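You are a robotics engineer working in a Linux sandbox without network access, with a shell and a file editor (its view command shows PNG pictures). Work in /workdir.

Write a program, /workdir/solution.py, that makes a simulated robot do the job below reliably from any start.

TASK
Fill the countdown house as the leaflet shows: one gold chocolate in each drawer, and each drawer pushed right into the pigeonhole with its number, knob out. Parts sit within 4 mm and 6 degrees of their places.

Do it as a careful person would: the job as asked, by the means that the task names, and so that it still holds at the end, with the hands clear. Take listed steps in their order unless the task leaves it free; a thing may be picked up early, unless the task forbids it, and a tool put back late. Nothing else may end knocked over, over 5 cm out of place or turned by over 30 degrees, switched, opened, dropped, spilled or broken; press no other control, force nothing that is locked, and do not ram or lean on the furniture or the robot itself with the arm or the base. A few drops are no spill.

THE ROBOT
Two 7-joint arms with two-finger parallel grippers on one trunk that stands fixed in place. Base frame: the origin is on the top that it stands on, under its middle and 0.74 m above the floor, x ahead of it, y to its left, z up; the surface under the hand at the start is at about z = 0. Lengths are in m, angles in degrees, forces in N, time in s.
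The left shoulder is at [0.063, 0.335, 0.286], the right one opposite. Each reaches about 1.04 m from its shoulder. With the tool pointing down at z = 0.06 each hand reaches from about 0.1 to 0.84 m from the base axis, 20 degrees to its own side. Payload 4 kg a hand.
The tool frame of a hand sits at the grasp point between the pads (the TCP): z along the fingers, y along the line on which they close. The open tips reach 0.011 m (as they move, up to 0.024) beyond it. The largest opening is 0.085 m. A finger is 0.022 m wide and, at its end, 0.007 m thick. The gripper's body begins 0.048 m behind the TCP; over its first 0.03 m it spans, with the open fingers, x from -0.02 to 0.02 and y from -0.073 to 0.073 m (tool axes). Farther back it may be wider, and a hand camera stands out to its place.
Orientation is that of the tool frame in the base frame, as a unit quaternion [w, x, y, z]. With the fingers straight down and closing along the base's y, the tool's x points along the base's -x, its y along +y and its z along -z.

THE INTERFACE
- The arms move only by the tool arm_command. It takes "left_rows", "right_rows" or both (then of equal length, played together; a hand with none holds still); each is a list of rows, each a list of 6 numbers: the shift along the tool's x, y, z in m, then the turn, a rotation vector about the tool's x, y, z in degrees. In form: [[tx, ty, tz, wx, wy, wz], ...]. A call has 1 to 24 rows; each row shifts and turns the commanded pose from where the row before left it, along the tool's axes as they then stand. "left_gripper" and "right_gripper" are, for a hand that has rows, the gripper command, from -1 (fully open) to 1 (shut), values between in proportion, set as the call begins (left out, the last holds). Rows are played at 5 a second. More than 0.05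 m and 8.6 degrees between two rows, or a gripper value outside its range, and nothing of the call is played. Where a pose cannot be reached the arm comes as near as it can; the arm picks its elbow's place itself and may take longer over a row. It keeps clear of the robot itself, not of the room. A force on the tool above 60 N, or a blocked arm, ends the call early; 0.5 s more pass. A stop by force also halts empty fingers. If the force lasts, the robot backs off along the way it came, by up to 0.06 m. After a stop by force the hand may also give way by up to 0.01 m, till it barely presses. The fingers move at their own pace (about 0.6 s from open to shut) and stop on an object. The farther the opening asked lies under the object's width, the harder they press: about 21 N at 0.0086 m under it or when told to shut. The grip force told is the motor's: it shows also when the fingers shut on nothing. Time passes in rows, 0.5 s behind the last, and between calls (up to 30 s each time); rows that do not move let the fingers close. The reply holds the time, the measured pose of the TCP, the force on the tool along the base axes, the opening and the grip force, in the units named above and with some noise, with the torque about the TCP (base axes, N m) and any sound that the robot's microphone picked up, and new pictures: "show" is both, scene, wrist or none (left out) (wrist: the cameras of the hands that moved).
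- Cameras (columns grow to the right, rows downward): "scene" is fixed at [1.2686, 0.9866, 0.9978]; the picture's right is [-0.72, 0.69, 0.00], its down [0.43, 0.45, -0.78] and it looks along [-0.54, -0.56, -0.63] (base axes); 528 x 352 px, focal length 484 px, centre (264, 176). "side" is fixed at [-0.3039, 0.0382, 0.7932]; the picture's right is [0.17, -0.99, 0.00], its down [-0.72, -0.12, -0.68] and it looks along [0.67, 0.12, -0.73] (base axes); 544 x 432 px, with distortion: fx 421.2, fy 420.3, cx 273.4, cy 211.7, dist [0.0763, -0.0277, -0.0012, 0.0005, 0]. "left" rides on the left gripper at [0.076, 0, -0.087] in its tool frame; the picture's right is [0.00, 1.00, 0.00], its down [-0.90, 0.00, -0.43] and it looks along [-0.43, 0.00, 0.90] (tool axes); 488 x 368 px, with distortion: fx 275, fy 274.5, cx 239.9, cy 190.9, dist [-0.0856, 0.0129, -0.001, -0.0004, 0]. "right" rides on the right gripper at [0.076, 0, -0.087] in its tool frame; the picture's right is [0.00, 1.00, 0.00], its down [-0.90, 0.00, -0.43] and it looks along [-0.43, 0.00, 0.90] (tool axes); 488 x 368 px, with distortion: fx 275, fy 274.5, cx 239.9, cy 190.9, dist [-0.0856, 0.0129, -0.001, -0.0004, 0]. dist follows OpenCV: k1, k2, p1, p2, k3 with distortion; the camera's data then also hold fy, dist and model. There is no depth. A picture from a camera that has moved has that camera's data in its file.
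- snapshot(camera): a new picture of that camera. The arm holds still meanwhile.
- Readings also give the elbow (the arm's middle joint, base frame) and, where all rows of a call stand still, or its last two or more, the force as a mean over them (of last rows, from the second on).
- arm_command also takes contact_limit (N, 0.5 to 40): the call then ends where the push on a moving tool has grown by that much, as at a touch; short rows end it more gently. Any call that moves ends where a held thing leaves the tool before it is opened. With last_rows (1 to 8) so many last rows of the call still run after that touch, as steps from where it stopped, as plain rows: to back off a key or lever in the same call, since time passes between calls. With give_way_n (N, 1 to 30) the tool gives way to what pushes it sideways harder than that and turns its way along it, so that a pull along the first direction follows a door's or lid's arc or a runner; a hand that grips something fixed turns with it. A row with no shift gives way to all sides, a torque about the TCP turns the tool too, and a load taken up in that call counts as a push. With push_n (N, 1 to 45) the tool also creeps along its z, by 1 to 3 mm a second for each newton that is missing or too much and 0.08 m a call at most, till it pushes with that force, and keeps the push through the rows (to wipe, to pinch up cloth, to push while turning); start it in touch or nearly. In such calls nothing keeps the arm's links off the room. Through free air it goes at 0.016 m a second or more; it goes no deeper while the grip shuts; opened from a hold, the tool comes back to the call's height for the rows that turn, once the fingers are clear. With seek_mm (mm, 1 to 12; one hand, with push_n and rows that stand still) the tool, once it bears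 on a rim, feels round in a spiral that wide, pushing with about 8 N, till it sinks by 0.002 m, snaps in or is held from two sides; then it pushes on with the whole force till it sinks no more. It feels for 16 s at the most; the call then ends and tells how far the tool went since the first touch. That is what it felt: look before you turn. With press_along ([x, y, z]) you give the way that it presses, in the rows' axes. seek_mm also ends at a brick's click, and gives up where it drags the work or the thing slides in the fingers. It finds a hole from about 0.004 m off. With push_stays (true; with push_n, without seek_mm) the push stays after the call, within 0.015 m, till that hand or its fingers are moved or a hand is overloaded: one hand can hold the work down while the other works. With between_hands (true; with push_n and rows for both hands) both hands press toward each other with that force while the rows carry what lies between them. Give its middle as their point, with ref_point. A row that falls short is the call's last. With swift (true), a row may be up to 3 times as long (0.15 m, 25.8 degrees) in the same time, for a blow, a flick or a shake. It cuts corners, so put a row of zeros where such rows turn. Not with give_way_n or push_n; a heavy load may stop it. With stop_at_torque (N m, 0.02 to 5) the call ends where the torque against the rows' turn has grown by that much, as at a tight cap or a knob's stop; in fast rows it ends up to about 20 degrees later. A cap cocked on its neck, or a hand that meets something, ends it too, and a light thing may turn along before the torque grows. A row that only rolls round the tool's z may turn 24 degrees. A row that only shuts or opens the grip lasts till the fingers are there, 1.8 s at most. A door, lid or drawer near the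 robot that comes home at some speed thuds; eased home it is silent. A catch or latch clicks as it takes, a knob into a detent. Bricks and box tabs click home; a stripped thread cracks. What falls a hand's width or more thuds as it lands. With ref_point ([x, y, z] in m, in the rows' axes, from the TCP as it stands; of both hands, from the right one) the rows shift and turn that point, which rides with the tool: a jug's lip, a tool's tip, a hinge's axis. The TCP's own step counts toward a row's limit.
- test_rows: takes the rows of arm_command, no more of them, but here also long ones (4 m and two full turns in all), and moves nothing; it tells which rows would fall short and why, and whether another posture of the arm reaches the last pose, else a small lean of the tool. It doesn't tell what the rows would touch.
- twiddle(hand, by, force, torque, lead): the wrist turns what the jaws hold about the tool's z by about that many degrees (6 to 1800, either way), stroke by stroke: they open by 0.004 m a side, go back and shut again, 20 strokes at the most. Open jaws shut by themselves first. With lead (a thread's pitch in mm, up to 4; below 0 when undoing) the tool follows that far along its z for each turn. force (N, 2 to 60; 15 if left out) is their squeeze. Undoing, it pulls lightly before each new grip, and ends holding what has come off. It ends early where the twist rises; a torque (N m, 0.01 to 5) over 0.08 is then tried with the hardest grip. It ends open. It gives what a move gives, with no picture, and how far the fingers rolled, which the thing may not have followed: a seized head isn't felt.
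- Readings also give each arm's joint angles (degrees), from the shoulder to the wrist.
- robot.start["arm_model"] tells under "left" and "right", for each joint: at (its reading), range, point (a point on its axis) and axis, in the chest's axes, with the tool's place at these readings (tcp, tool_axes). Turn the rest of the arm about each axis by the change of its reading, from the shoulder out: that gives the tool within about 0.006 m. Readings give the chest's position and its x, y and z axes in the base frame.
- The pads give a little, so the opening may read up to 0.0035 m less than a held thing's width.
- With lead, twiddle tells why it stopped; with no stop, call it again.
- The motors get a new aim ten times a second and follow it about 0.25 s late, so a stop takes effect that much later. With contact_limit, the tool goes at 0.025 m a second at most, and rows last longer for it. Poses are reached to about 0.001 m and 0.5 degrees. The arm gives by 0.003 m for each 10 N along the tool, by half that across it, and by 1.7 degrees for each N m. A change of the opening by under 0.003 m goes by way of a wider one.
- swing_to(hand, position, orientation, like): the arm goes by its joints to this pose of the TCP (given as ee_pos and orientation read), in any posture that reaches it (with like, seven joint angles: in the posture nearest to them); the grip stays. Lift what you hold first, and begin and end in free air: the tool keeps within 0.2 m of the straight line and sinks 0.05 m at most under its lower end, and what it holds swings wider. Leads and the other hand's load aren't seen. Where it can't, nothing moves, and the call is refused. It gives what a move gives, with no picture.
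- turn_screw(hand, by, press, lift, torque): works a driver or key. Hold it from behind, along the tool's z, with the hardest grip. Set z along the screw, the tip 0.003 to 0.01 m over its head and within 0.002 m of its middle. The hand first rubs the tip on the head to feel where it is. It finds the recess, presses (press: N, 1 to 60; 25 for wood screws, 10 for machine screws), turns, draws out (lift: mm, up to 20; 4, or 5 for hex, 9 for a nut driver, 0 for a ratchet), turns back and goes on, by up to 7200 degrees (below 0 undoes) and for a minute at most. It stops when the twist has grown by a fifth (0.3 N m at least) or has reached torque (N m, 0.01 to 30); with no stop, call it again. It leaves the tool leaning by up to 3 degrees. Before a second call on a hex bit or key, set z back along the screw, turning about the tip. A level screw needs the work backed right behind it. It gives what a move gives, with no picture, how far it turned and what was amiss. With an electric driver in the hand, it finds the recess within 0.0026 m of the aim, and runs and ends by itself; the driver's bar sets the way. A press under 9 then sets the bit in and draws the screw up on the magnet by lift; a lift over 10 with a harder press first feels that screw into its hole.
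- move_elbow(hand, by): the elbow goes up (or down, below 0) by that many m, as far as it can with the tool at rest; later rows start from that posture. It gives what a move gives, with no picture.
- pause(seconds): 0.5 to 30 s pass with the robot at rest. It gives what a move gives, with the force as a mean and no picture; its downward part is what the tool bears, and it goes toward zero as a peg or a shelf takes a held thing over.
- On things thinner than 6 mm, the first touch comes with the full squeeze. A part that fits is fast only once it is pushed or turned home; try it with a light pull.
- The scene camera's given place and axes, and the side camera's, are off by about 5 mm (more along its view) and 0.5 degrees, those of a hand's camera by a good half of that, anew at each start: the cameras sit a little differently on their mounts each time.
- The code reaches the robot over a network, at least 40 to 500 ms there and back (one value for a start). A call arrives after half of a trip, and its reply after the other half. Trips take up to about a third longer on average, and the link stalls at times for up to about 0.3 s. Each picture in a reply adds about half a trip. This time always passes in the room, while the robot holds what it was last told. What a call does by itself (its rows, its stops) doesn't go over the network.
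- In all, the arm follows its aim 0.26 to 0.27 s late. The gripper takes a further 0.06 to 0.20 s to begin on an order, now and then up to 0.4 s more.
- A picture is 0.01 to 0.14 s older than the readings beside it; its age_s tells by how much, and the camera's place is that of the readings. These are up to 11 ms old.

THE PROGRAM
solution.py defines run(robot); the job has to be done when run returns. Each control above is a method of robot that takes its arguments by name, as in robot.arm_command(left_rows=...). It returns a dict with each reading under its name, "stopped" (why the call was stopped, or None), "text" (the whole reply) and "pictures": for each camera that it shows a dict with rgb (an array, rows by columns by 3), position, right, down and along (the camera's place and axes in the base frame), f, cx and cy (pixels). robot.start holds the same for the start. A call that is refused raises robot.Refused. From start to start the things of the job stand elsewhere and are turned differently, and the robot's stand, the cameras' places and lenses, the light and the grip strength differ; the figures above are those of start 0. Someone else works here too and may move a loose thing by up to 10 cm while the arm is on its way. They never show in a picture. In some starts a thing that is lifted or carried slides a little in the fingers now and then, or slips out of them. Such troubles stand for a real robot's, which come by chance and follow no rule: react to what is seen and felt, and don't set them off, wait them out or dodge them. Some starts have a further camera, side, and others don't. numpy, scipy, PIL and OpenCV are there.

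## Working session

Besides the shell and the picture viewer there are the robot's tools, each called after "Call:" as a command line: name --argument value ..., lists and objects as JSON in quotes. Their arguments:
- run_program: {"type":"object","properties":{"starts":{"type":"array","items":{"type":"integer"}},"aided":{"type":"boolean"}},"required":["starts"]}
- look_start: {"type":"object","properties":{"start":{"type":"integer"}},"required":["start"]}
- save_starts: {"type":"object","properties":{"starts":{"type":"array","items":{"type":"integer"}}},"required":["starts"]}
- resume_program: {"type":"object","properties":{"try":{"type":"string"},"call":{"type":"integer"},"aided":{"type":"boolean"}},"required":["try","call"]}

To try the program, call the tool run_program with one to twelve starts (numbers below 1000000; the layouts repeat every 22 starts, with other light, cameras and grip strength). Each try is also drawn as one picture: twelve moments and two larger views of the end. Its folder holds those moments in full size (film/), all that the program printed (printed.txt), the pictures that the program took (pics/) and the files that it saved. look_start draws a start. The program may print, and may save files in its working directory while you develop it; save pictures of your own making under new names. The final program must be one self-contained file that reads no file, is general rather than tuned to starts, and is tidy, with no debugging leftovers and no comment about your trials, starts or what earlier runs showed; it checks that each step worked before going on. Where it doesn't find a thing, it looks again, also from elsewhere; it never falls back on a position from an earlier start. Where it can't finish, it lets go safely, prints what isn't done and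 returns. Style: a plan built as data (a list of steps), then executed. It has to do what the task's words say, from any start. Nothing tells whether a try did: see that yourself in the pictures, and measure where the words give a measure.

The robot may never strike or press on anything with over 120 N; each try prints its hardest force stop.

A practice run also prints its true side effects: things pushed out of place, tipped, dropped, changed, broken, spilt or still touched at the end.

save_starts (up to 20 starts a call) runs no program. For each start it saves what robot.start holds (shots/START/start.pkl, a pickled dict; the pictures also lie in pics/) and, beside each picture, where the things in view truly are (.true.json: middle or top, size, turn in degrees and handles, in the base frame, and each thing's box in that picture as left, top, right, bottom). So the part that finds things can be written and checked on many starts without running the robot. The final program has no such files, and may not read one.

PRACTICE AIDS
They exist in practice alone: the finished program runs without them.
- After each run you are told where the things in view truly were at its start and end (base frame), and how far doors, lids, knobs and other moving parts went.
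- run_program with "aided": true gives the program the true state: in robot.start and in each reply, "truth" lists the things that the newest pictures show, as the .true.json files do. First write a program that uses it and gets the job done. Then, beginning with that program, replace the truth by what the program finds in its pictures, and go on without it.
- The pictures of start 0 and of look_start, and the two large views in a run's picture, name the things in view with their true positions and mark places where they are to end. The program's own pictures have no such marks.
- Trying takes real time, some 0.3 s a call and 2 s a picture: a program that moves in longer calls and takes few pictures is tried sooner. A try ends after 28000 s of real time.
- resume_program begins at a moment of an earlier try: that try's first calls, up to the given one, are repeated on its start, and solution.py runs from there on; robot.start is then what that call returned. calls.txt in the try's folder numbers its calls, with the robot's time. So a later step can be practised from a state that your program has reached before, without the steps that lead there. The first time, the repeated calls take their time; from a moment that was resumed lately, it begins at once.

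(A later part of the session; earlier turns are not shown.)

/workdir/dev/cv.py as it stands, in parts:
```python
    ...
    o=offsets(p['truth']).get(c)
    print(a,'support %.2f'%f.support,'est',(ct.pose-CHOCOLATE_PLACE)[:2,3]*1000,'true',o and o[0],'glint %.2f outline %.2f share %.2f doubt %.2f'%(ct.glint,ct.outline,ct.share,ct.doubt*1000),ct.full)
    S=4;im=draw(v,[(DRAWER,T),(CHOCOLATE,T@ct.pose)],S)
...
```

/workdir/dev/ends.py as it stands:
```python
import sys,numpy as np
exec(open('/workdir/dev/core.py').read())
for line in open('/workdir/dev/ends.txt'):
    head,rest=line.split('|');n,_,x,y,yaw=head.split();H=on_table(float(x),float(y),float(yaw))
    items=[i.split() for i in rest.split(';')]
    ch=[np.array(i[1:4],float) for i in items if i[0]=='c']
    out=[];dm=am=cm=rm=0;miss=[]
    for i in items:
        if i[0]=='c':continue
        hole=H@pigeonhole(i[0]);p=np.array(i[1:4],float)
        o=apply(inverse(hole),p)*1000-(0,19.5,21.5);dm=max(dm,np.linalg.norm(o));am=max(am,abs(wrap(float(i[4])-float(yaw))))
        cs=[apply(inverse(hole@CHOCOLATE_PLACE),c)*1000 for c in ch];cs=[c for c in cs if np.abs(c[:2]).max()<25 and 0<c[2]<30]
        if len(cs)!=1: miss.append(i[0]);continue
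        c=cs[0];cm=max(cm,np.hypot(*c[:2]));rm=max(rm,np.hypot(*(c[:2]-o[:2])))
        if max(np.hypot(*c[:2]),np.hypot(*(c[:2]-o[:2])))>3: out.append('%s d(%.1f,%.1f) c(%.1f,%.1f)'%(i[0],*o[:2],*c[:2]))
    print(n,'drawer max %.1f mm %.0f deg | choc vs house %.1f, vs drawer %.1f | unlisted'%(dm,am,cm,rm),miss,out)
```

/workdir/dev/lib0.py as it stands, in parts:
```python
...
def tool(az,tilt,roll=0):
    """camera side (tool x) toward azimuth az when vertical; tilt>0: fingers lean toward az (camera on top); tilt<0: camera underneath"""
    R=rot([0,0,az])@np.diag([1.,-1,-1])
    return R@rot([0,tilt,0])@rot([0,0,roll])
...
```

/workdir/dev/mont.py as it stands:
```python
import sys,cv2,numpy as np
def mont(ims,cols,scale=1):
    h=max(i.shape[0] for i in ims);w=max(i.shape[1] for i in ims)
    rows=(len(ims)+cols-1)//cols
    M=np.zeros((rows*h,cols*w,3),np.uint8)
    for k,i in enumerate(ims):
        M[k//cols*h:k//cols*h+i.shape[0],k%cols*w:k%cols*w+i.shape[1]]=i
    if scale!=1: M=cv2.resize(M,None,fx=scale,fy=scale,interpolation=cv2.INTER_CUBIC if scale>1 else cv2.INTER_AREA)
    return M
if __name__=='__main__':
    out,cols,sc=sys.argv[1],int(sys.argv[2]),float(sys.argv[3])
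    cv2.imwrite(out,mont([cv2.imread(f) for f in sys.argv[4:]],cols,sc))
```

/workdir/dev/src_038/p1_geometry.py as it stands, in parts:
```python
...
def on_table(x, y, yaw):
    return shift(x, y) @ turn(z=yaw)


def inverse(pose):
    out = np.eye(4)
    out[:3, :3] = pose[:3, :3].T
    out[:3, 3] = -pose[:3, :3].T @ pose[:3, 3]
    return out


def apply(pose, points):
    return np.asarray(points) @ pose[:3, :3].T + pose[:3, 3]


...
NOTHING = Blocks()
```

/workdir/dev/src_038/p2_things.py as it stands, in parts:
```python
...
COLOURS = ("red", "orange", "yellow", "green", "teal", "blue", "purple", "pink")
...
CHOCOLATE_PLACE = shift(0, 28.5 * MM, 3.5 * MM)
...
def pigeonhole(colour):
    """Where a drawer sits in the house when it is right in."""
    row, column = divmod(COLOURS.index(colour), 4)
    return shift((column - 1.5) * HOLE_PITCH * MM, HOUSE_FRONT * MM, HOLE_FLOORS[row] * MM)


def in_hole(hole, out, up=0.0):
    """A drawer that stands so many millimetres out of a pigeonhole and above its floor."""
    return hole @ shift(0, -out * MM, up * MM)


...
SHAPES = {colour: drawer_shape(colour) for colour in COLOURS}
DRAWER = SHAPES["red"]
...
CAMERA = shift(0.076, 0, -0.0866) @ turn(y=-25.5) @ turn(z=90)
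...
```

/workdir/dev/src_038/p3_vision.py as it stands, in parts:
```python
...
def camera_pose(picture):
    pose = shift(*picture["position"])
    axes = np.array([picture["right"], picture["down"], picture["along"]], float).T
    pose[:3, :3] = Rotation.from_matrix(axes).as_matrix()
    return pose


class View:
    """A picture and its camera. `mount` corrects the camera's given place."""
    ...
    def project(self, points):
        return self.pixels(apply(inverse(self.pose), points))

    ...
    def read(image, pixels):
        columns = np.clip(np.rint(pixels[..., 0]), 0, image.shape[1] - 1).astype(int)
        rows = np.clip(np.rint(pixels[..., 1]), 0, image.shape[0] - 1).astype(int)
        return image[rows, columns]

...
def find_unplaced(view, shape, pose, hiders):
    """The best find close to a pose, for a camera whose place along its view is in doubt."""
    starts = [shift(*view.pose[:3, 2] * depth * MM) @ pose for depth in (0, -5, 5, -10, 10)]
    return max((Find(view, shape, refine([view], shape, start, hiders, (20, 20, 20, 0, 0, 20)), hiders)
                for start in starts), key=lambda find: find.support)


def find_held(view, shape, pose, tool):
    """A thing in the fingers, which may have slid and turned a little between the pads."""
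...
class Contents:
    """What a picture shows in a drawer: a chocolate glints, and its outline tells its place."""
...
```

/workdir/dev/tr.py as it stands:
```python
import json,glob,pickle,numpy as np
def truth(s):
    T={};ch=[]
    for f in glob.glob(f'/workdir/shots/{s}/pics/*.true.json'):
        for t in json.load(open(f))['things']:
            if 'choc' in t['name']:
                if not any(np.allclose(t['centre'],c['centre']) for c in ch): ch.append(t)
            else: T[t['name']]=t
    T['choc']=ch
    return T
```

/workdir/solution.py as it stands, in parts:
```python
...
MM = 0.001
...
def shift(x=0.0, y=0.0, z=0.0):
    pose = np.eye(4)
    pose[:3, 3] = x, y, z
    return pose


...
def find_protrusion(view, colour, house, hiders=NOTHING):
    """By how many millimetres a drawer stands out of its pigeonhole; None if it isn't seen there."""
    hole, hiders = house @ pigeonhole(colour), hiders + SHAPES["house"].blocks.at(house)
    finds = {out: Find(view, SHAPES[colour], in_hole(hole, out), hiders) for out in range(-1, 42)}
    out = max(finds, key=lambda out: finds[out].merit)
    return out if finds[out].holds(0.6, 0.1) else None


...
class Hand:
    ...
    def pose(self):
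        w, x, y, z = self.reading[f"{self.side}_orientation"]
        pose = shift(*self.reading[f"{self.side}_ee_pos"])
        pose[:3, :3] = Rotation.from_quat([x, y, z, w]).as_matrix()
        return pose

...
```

```bash
cd /workdir; export OMP_NUM_THREADS=1; cat > dev/ends039.txt <<'EOF'
462 H .389 .072 -180 | red .476 .104 .107 -180; c .475 .095 .101; orange .419 .104 .107 180; c .419 .095 .101; yellow .36 .103 .107 -180; c .474 .094 .051; green .301 .104 .107 -180; c .3 .094 .051; teal .476 .104 .057 178; c .3 .094 .101; blue .418 .103 .057 180; c .359 .095 .101; purple .359 .104 .057 180; c .419 .095 .051; pink .302 .103 .057 180
463 H .224 -.126 128 | red .302 -.176 .107 128; c .259 -.135 .101; orange .266 -.13 .107 128; c .188 -.043 .101; yellow .231 -.084 .107 128; c .295 -.182 .051; green .195 -.038 .107 128; c .223 -.09 .051; teal .302 -.176 .057 128; c .294 -.182 .101; blue .267 -.13 .057 128; c .223 -.09 .101; purple .23 -.083 .057 128; c .26 -.138 .051; pink .195 -.038 .057 128
464 H .249 -.138 126 | red .326 -.19 .107 126; c .318 -.195 .101; orange .291 -.143 .107 126; c .217 -.055 .101; yellow .257 -.096 .107 126; c .282 -.147 .051; green .223 -.05 .107 126; c .216 -.054 .051; teal .325 -.19 .057 126; blue .291 -.142 .057 126; c .25 -.101 .101; purple .257 -.096 .057 126; c .318 -.196 .051; pink .223 -.049 .057 126
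465 H .247 -.14 149 | red .338 -.159 .107 149; c .233 -.108 .101; orange .288 -.129 .107 149; c .333 -.167 .051; yellow .239 -.099 .107 149; green .189 -.069 .107 149; c .282 -.135 .101; teal .338 -.159 .057 149; c .332 -.167 .101; blue .287 -.128 .057 149; purple .237 -.098 .057 149; c .232 -.105 .051; pink .189 -.069 .057 149; c .184 -.076 .101
466 H .268 -.162 147 | red .357 -.183 .107 147; c .303 -.159 .101; orange .309 -.152 .107 147; c .352 -.191 .051; yellow .261 -.12 .107 147; c .254 -.126 .051; green .212 -.088 .107 147; c .207 -.097 .051; teal .358 -.184 .057 147; c .35 -.192 .101; blue .309 -.152 .057 146; c .254 -.128 .101; purple .261 -.12 .057 146; c .303 -.161 .051; pink .212 -.088 .057 147
467 H .222 -.132 153 | red .314 -.144 .107 153; c .258 -.124 .101; orange .263 -.118 .107 153; c .155 -.073 .101; yellow .211 -.091 .107 153; c .257 -.125 .051; green .159 -.065 .107 153; c .207 -.099 .051; teal .314 -.144 .057 153; c .308 -.152 .101; blue .262 -.117 .057 153; c .206 -.1 .101; purple .21 -.091 .057 153; c .311 -.15 .051; pink .159 -.065 .057 153
468 H .242 -.154 140 | red .327 -.186 .107 140; c .278 -.156 .101; orange .283 -.149 .107 140; c .189 -.08 .101; yellow .24 -.112 .107 140; c .277 -.155 .051; green .196 -.074 .107 140; c .189 -.08 .051; teal .328 -.186 .057 140; c .319 -.193 .101; blue .283 -.149 .057 140; c .234 -.119 .101; purple .239 -.111 .057 139; c .32 -.192 .051; pink .196 -.074 .057 140
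469 H .258 -.152 121 | red .329 -.209 .107 121; c .29 -.166 .101; orange .299 -.16 .107 121; c .23 -.067 .101; yellow .269 -.111 .107 121; c .292 -.165 .051; green .239 -.062 .107 121; c .231 -.065 .051; teal .33 -.209 .057 121; c .323 -.214 .101; blue .299 -.161 .057 121; c .26 -.115 .101; purple .269 -.112 .057 121; c .323 -.215 .051; pink .238 -.061 .057 121
470 H .25 -.147 144 | red .339 -.173 .107 144; c .332 -.179 .101; orange .292 -.138 .107 144; c .239 -.111 .101; yellow .245 -.105 .107 144; c .333 -.18 .051; green .198 -.071 .107 144; c .239 -.112 .051; teal .339 -.173 .057 144; c .286 -.146 .101; blue .291 -.138 .057 144; c .193 -.078 .101; purple .244 -.104 .057 144; c .284 -.144 .051; pink .198 -.071 .057 144
471 H .227 -.138 138 | red .312 -.172 .107 138; c .177 -.062 .051; orange .27 -.134 .107 138; c .262 -.14 .101; yellow .226 -.095 .107 138; c .18 -.064 .101; green .184 -.057 .107 138; c .219 -.101 .051; teal .313 -.173 .057 138; c .306 -.179 .101; blue .269 -.133 .057 138; c .219 -.1 .101; purple .227 -.096 .057 138; c .306 -.179 .051; pink .183 -.056 .057 138
472 H .211 -.152 157 | red .302 -.157 .107 157; orange .25 -.135 .107 157; yellow .196 -.112 .107 157; green .143 -.089 .107 157; teal .303 -.158 .057 157; blue .25 -.134 .057 157; c .14 -.098 .051; purple .197 -.112 .057 157
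EOF
cat dev/ends039.txt >> dev/ends.txt; python dev/ends.py | tail -11
cat > dev/t63.py <<'EOF'
exec(open('/workdir/dev/core.py').read())
import glob,json
from PIL import Image
np.set_printoptions(precision=1,suppress=True)
tiles=[]
for line in open(sys.argv[1]):
    head,rest=line.split('|');n,_,x,y,yaw=head.split();H=on_table(float(x),float(y),float(yaw))
    ch=[np.array(i.split()[1:4],float) for i in rest.split(';') if i.split()[0]=='c']
    run=glob.glob(f'/workdir/runs/03[89]_start{n}')[0]
    files=sorted(glob.glob(run+'/pics/*_left.png')+glob.glob(run+'/pics/*_right.png'),key=lambda f:-int(f.split('/')[-1].split('_')[0]))
    for c in COLOURS:
        hole=H@pigeonhole(c)
        if any(np.linalg.norm(k-apply(hole@CHOCOLATE_PLACE,(0,0,.011)))<.02 for k in ch): continue
        exp=in_hole(hole,64,3.5);res=None
        for f in files:
            p=json.load(open(f[:-3]+'json'))
            eye=np.array(p['position']);R=np.array([p['right'],p['down'],p['along']]).T
            T=np.eye(4);T[:3,:3]=R;T[:3,3]=eye;tool=T@inverse(CAMERA)
            if np.linalg.norm(apply(inverse(exp),tool[:3,3])-(0,-.025,.025))>.03: continue
            p['rgb']=np.array(Image.open(f).convert('RGB'));v=View(p,np.eye(4),0.014)
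            fd=find_held(v,SHAPES[c],exp,tool)
            fd=max([fd,find_unplaced(v,SHAPES[c],fd.pose,NOTHING)],key=lambda a:a.support)
            k=Contents(v,fd.pose)
            if fd.support>.6 and k.full: res=(f,v,fd,k);break
        if not res: print(n,c,'NONE');continue
        f,v,fd,k=res;print(n,c,f.split('/')[-1],'support %.2f'%fd.support,(k.pose-CHOCOLATE_PLACE)[:2,3]*1000,flush=True)
        u=v.project(apply(fd.pose,DRAWER.middle)[None])[0].round().astype(int)
        im=np.pad(v.image.astype(np.uint8)[...,::-1],((90,90),(90,90),(0,0)))[u[1]+10:u[1]+170,u[0]+10:u[0]+170].copy()
        im=cv2.resize(im,None,fx=1.4,fy=1.4,interpolation=cv2.INTER_CUBIC);cv2.putText(im,f'{n} {c}',(4,16),0,.55,(255,255,255),2);tiles.append(im)
cv2.imwrite(sys.argv[2],mont(tiles,6))
EOF
(timeout 300 python dev/t63.py dev/ends038.txt dev/u38.png > dev/u38.txt 2>&1 &) ; timeout 300 python dev/t63.py dev/ends039.txt dev/u39.png; sleep 3; cat dev/u38.txt
```

```text
462 drawer max 1.5 mm 2 deg | choc vs house 2.0, vs drawer 2.2 | unlisted ['purple'] []
463 drawer max 1.3 mm 0 deg | choc vs house 2.8, vs drawer 2.5 | unlisted ['pink'] []
464 drawer max 1.3 mm 0 deg | choc vs house 2.4, vs drawer 1.7 | unlisted ['orange', 'purple'] []
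465 drawer max 1.3 mm 0 deg | choc vs house 1.9, vs drawer 2.2 | unlisted ['blue', 'pink'] []
466 drawer max 1.1 mm 1 deg | choc vs house 3.1, vs drawer 2.6 | unlisted ['green'] ['red d(0.9,0.1) c(1.9,2.5)']
467 drawer max 1.3 mm 0 deg | choc vs house 2.4, vs drawer 2.3 | unlisted ['pink'] []
468 drawer max 1.7 mm 1 deg | choc vs house 3.8, vs drawer 2.4 | unlisted ['purple'] ['red d(1.3,0.9) c(2.9,2.4)']
469 drawer max 1.9 mm 0 deg | choc vs house 2.2, vs drawer 1.9 | unlisted ['purple'] []
470 drawer max 1.3 mm 0 deg | choc vs house 3.3, vs drawer 2.1 | unlisted ['pink'] ['blue d(1.1,-0.4) c(3.3,-0.4)']
471 drawer max 1.5 mm 0 deg | choc vs house 3.0, vs drawer 2.6 | unlisted ['blue'] []
472 drawer max 1.4 mm 0 deg | choc vs house 0.0, vs drawer 0.0 | unlisted ['red', 'orange', 'yellow', 'green', 'teal', 'blue', 'purple'] []
462 purple 514_left.png support 1.00 [ 0.7 -0.3]
463 pink 499_left.png support 1.00 [ 1.  -0.5]
464 orange 191_left.png support 1.00 [-0.  0.]
464 purple 464_left.png support 0.99 [-1.  -0.5]
465 blue 397_left.png support 0.72 [-2.3 -0.7]
465 pink 501_left.png support 0.61 [-3.   0.5]
466 green 264_left.png support 1.00 [-1.2 -1.3]
467 pink 551_left.png support 0.71 [ 0.  -1.5]
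468 purple 522_left.png support 0.68 [-1.5 -0.5]
469 purple 574_left.png support 0.98 [-1.  -2.5]
470 pink 533_left.png support 0.75 [2. 1.]
471 blue 379_left.png support 0.77 [3. 1.]
472 red 126_left.png support 0.71 [-2.  -1.5]
472 orange 191_left.png support 0.75 [-3.  0.]
472 yellow 281_right.png support 0.74 [-0.  1.]
472 green 346_right.png support 0.76 [-3.   0.5]
472 teal 402_right.png support 0.70 [-3. -1.]
472 blue 527_left.png support 0.69 [-1.  1.]
472 purple 599_right.png support 0.72 [-1.5  1. ]
473 purple 504_right.png support 0.81 [ 0.5 -1. ]
474 yellow 240_left.png support 0.91 [0.5 0. ]
475 purple 493_right.png support 0.75 [-1.  1.]
476 purple 467_left.png support 0.99 [1.  0.5]
477 pink 583_left.png support 0.67 [-7.2  5. ]
478 purple 707_left.png support 0.94 [-0.  0.]
479 pink 541_left.png support 0.99 [-2.5 -0.5]
480 orange 244_left.png support 0.99 [0. 0.]
481 purple 464_left.png support 0.70 [-1.  1.]
482 blue 427_right.png support 0.67 [-0.7 -1.7]
483 purple 449_left.png support 0.75 [-1.5 -2. ]
```

View /workdir/runs/039_start472/film.png

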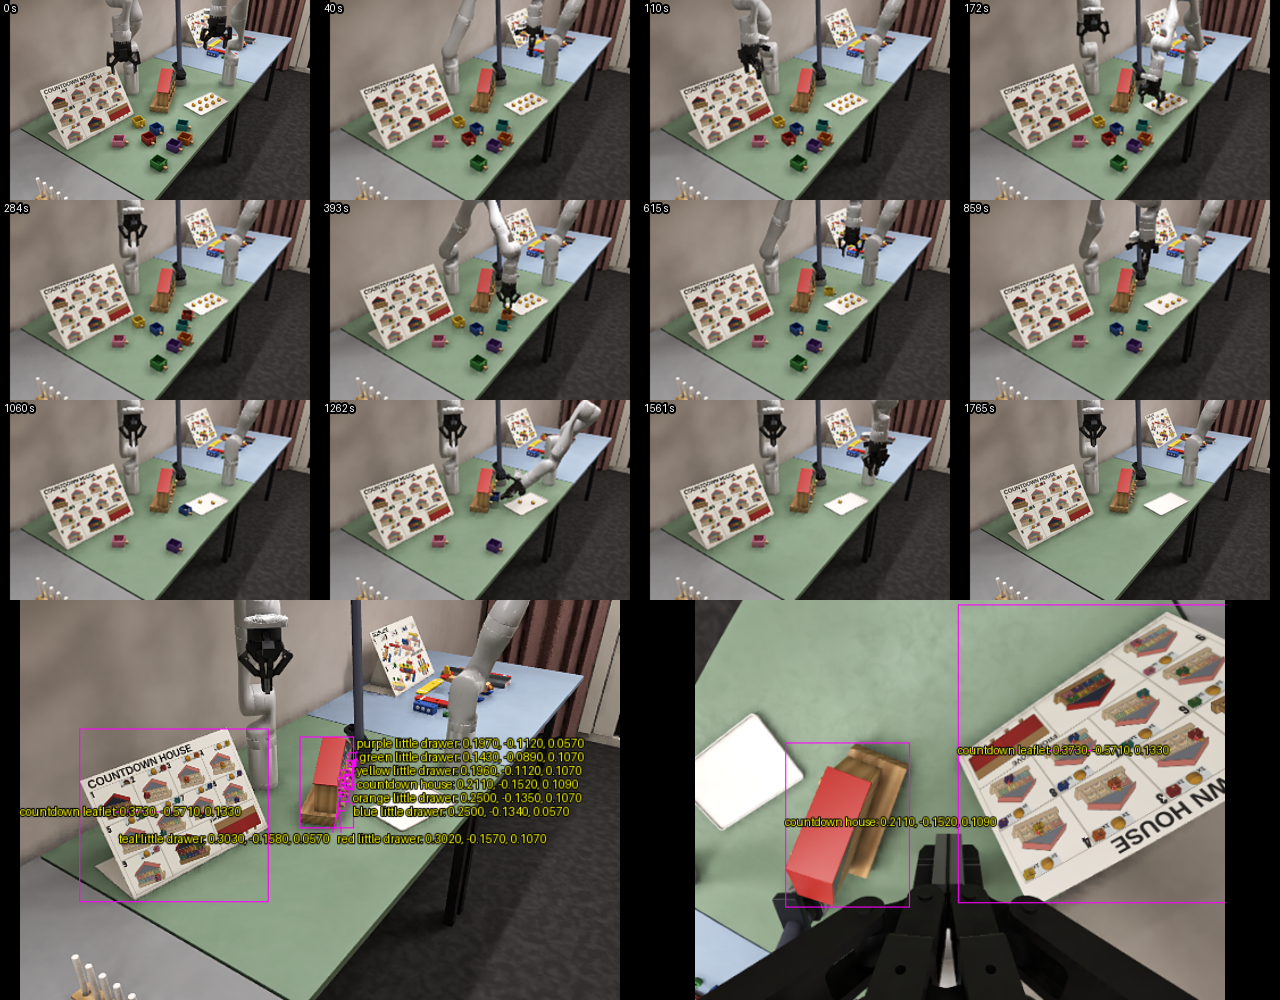

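View /workdir/dev/u38.png

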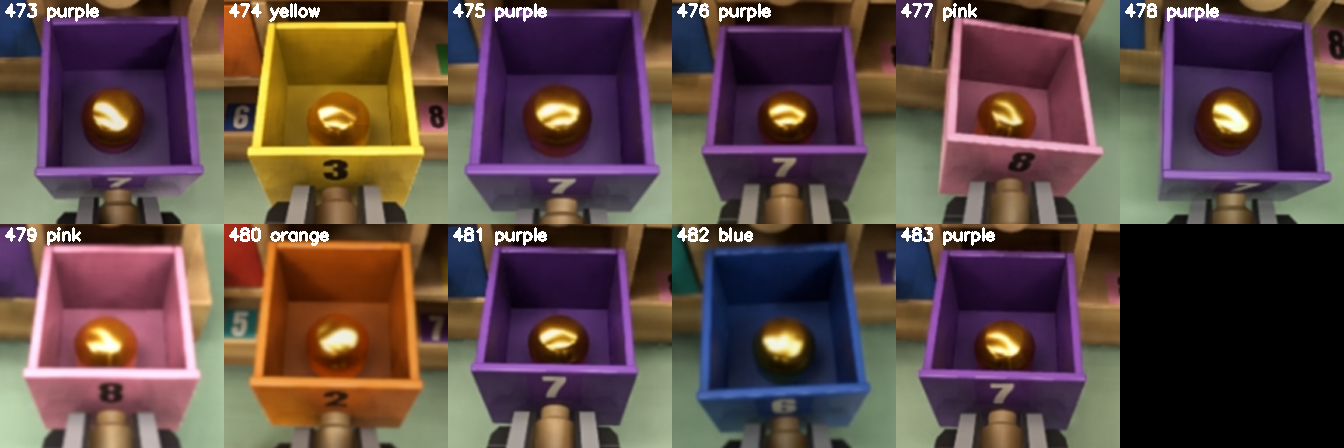

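View /workdir/dev/u39.png

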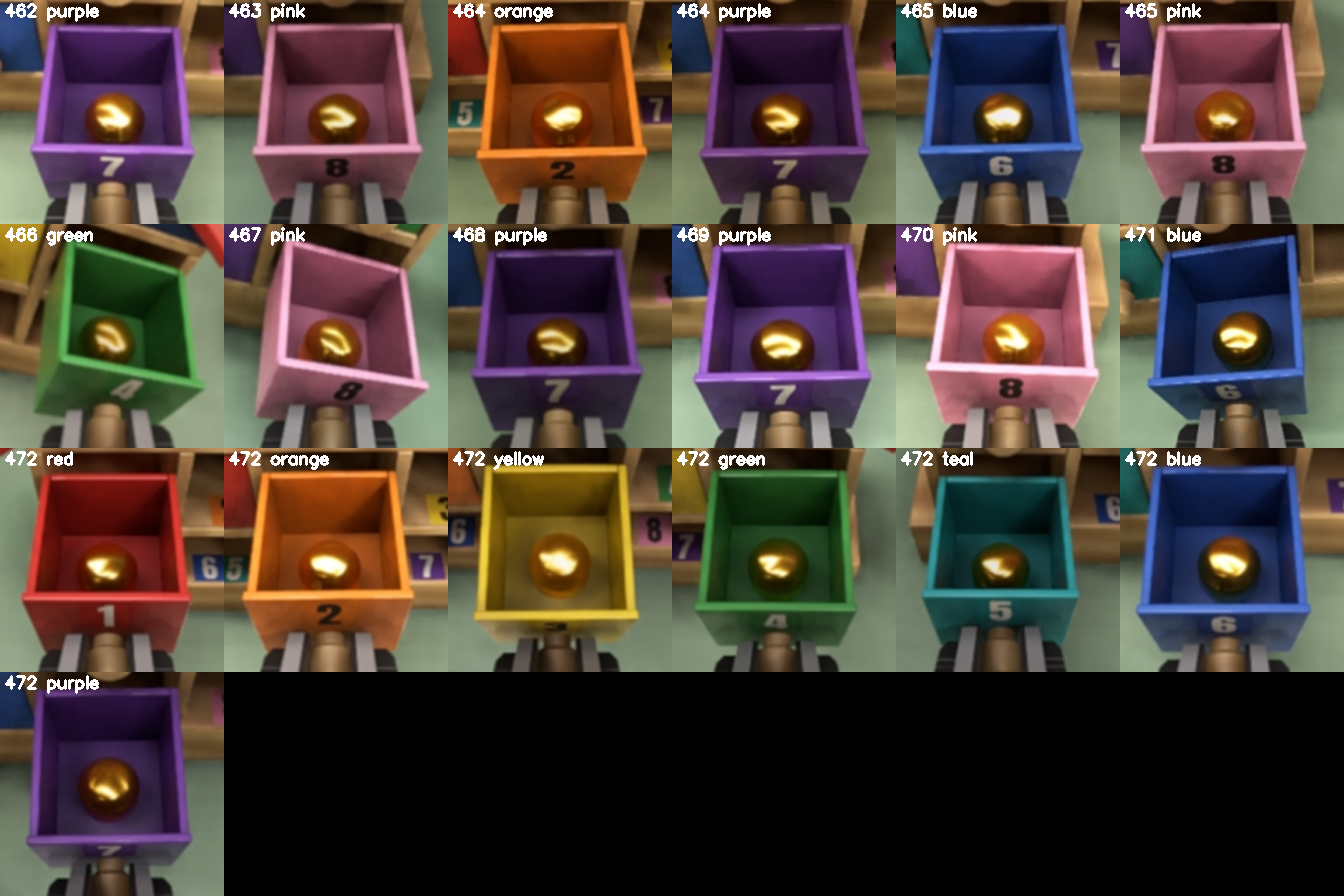

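```bash
cd /workdir; export OMP_NUM_THREADS=1; ls runs/038_start477/pics | grep png | sort -n | tail -16 | tr '\n' ' '; echo; ls runs/039_start472/pics | grep png | sort -n | tail -8 | tr '\n' ' '; echo; python dev/mont.py dev/b.png 4 0.66 $(ls runs/038_start477/pics/*.png | sort | tail -12); python dev/mont.py dev/c.png 2 1.3 $(ls runs/039_start472/pics/*.png | sort | tail -4)
```

```text
529_right.png 533_right.png 541_right.png 543_right.png 548_right.png 553_left.png 559_left.png 565_left.png 567_left.png 570_left.png 574_left.png 579_left.png 581_left.png 583_left.png 591_left.png 595_left.png 
690_right.png 692_right.png 694_scene.png 695_side.png 697_right.png 700_right.png 705_right.png 709_right.png 
```

View /workdir/dev/b.png

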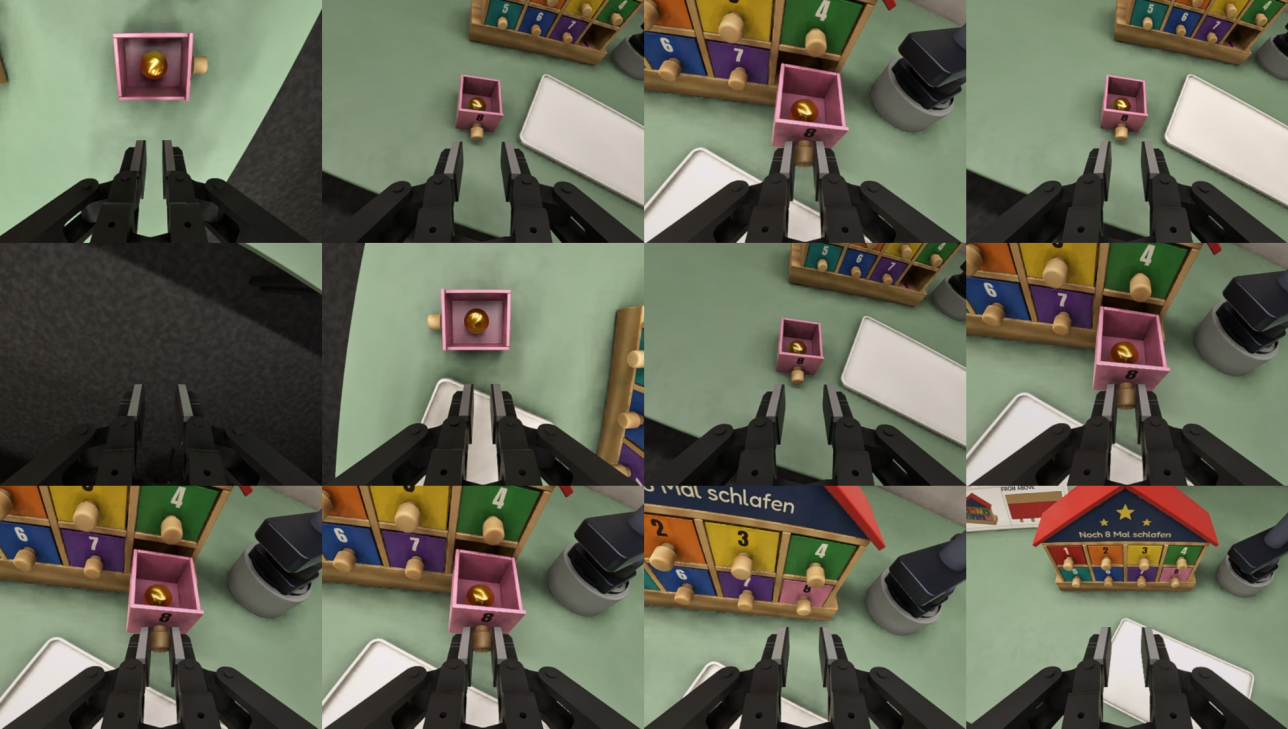

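View /workdir/dev/c.png

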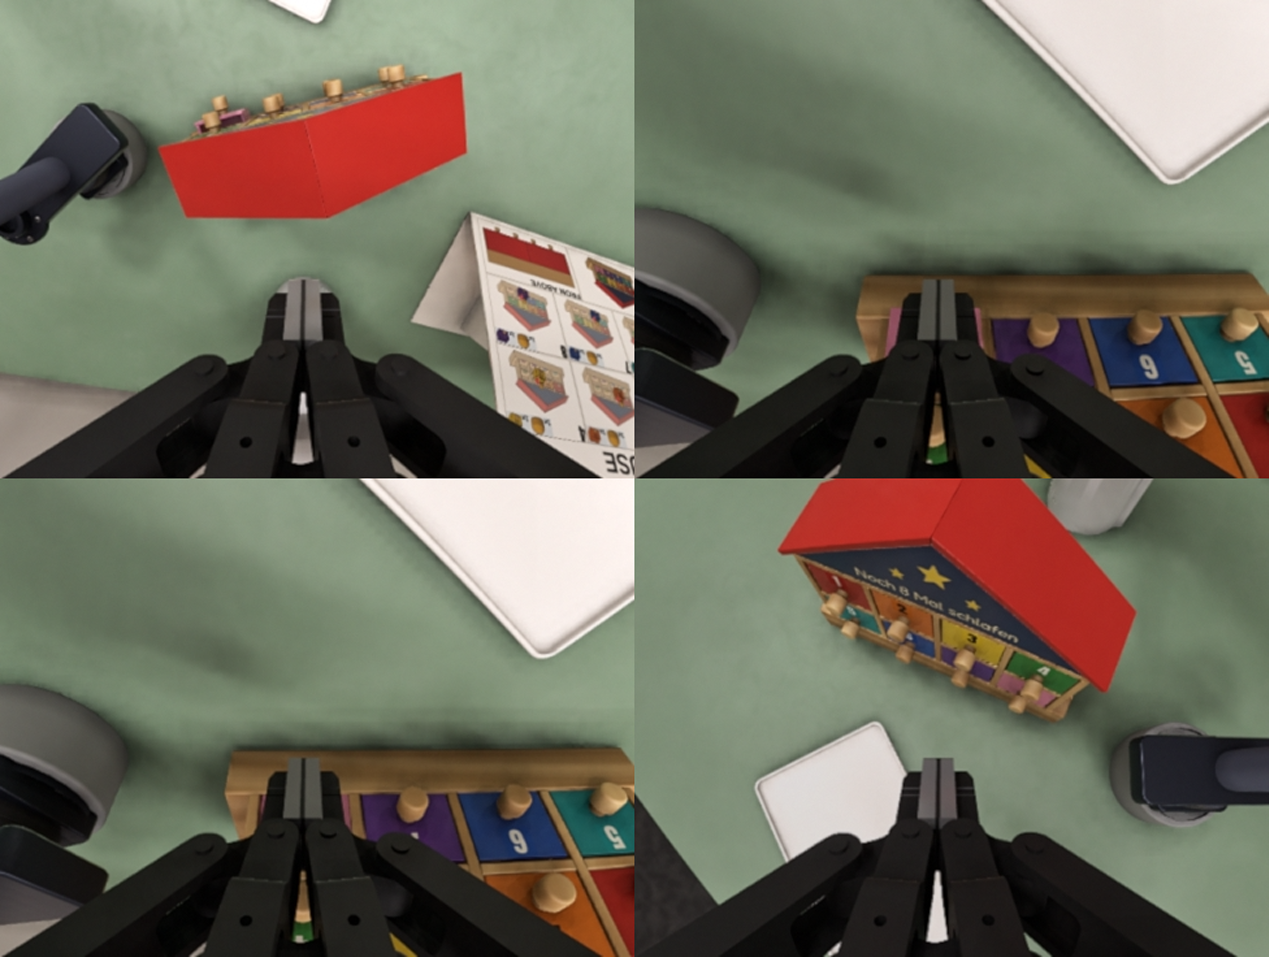

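```bash
cd /workdir; export OMP_NUM_THREADS=1; cat > dev/t64.py <<'EOF'
exec(open('/workdir/dev/core.py').read())
import json
from PIL import Image
np.set_printoptions(precision=1,suppress=True)
def load(f,o):
    p=json.load(open(f[:-3]+'json'));p['rgb']=np.array(Image.open(f).convert('RGB'));return View(p,np.eye(4),o)
H=on_table(.212,-.129,152);hole=H@pigeonhole('pink')
for n in (579,581,583):
    v=load(f'/workdir/runs/038_start477/pics/{n}_left.png',.014);tool=v.pose@inverse(CAMERA);fs=[]
    for dx in (-2,0,2):
      for dz in (-2,0,2):
        fd=find_held(v,SHAPES['pink'],in_hole(hole,64,3.5)@shift(dx*MM,0,dz*MM),tool);fs+=[fd,find_unplaced(v,SHAPES['pink'],fd.pose,NOTHING)]
    fd=max(fs,key=lambda a:a.support);k=Contents(v,fd.pose);print(477,n,'support %.2f'%fd.support,(k.pose-CHOCOLATE_PLACE)[:2,3]*1000)
H=on_table(.211,-.152,157);hole=H@pigeonhole('pink')
print('472 pink chocolate vs its place',apply(inverse(hole@CHOCOLATE_PLACE),(.14,-.098,.051))*1000)
v=load('/workdir/runs/039_start472/pics/709_right.png',0);h=find_unplaced(v,SHAPES['house'],H,NOTHING)
print('472 protrusions',[(c,find_protrusion(v,c,h.pose,NOTHING)) for c in COLOURS],h.support)
EOF
python dev/t64.py; python dev/t61.py "'038_start477','pink',566,575"; grep -c "Not done" runs/03[89]*/printed.txt | grep -v ":0"; grep -c "left the tool" runs/03[89]*/printed.txt | grep -v ":0"; grep -H "force on the tool\|catches\|grip on" runs/03[89]*/printed.txt; cmp solution.py runs/039_start472/solution.py && echo identical; grep -n "open(\|print(\|truth\|pickle\|start [0-9]" solution.py; sed -n 1,25p solution.py
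```

```text
477 579 support 0.99 [-0.7 -0.3]
477 581 support 0.99 [-0.5 -0.5]
477 583 support 0.98 [-0.7 -0.3]
472 pink chocolate vs its place [-0.5  0.  12.5]
472 protrusions [('red', -1), ('orange', None), ('yellow', -1), ('green', None), ('teal', 0), ('blue', None), ('purple', None), ('pink', None)] 0.6490066225165563
038_start477 pink
567 none
570 left drawer [426.7  15.8] 151 True [-0.7 -0.3] tool z [-0.24, 0.01, -0.97] tool x [-1.0, -0.0, 0.2]
574 left drawer [422.7  15.7] 151 True [-0.2 -0. ] tool z [0.12, 0.82, -0.56] tool x [-0.2, 0.6, 0.8]
runs/038_start477/printed.txt:1
runs/038_start478/printed.txt:3
runs/039_start468/printed.txt:1
runs/039_start469/printed.txt:1
runs/039_start472/printed.txt:1
runs/038_start473/printed.txt:Setback in the step to put a chocolate into the red drawer: stopped in row 2 (right hand): the force on the tool changed by as much as was asked
runs/038_start477/printed.txt:Setback in the step to put a chocolate into the pink drawer: the grip on chocolate 7 failed
runs/038_start482/printed.txt:Setback in the step to slide the orange drawer into its pigeonhole: the orange drawer catches in its pigeonhole
runs/038_start483/printed.txt:Setback in the step to have the red drawer at hand: stopped in row 2 (right hand): the force on the tool changed by as much as was asked
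runs/039_start462/printed.txt:Setback in the step to put a chocolate into the teal drawer: the grip on chocolate 2 failed
runs/039_start472/printed.txt:Setback in the step to put a chocolate into the orange drawer: the grip on chocolate 7 failed
identical
2523:            print(f"Setback in the step to {step.aim}: {setback}")
2531:        print(f"Not done: {step.aim}")
"""Fill the countdown house: a chocolate into each drawer, each drawer into its pigeonhole.

Lengths are in metres and angles in degrees. Poses are 4 x 4 matrices in the base frame.
The house and the drawers have x to the right, y away from their front and z up.
"""
import itertools
import time
from collections import Counter
from contextlib import contextmanager, suppress
from copy import copy
from dataclasses import dataclass, replace
from typing import Callable

import cv2
import numpy as np
from scipy.spatial.transform import Rotation

MM = 0.001
UP = np.array([0.0, 0.0, 1.0])
HANDS = ("left", "right")


# ---------------------------------------------------------------- geometry

def turn(x=0.0, y=0.0, z=0.0):
```

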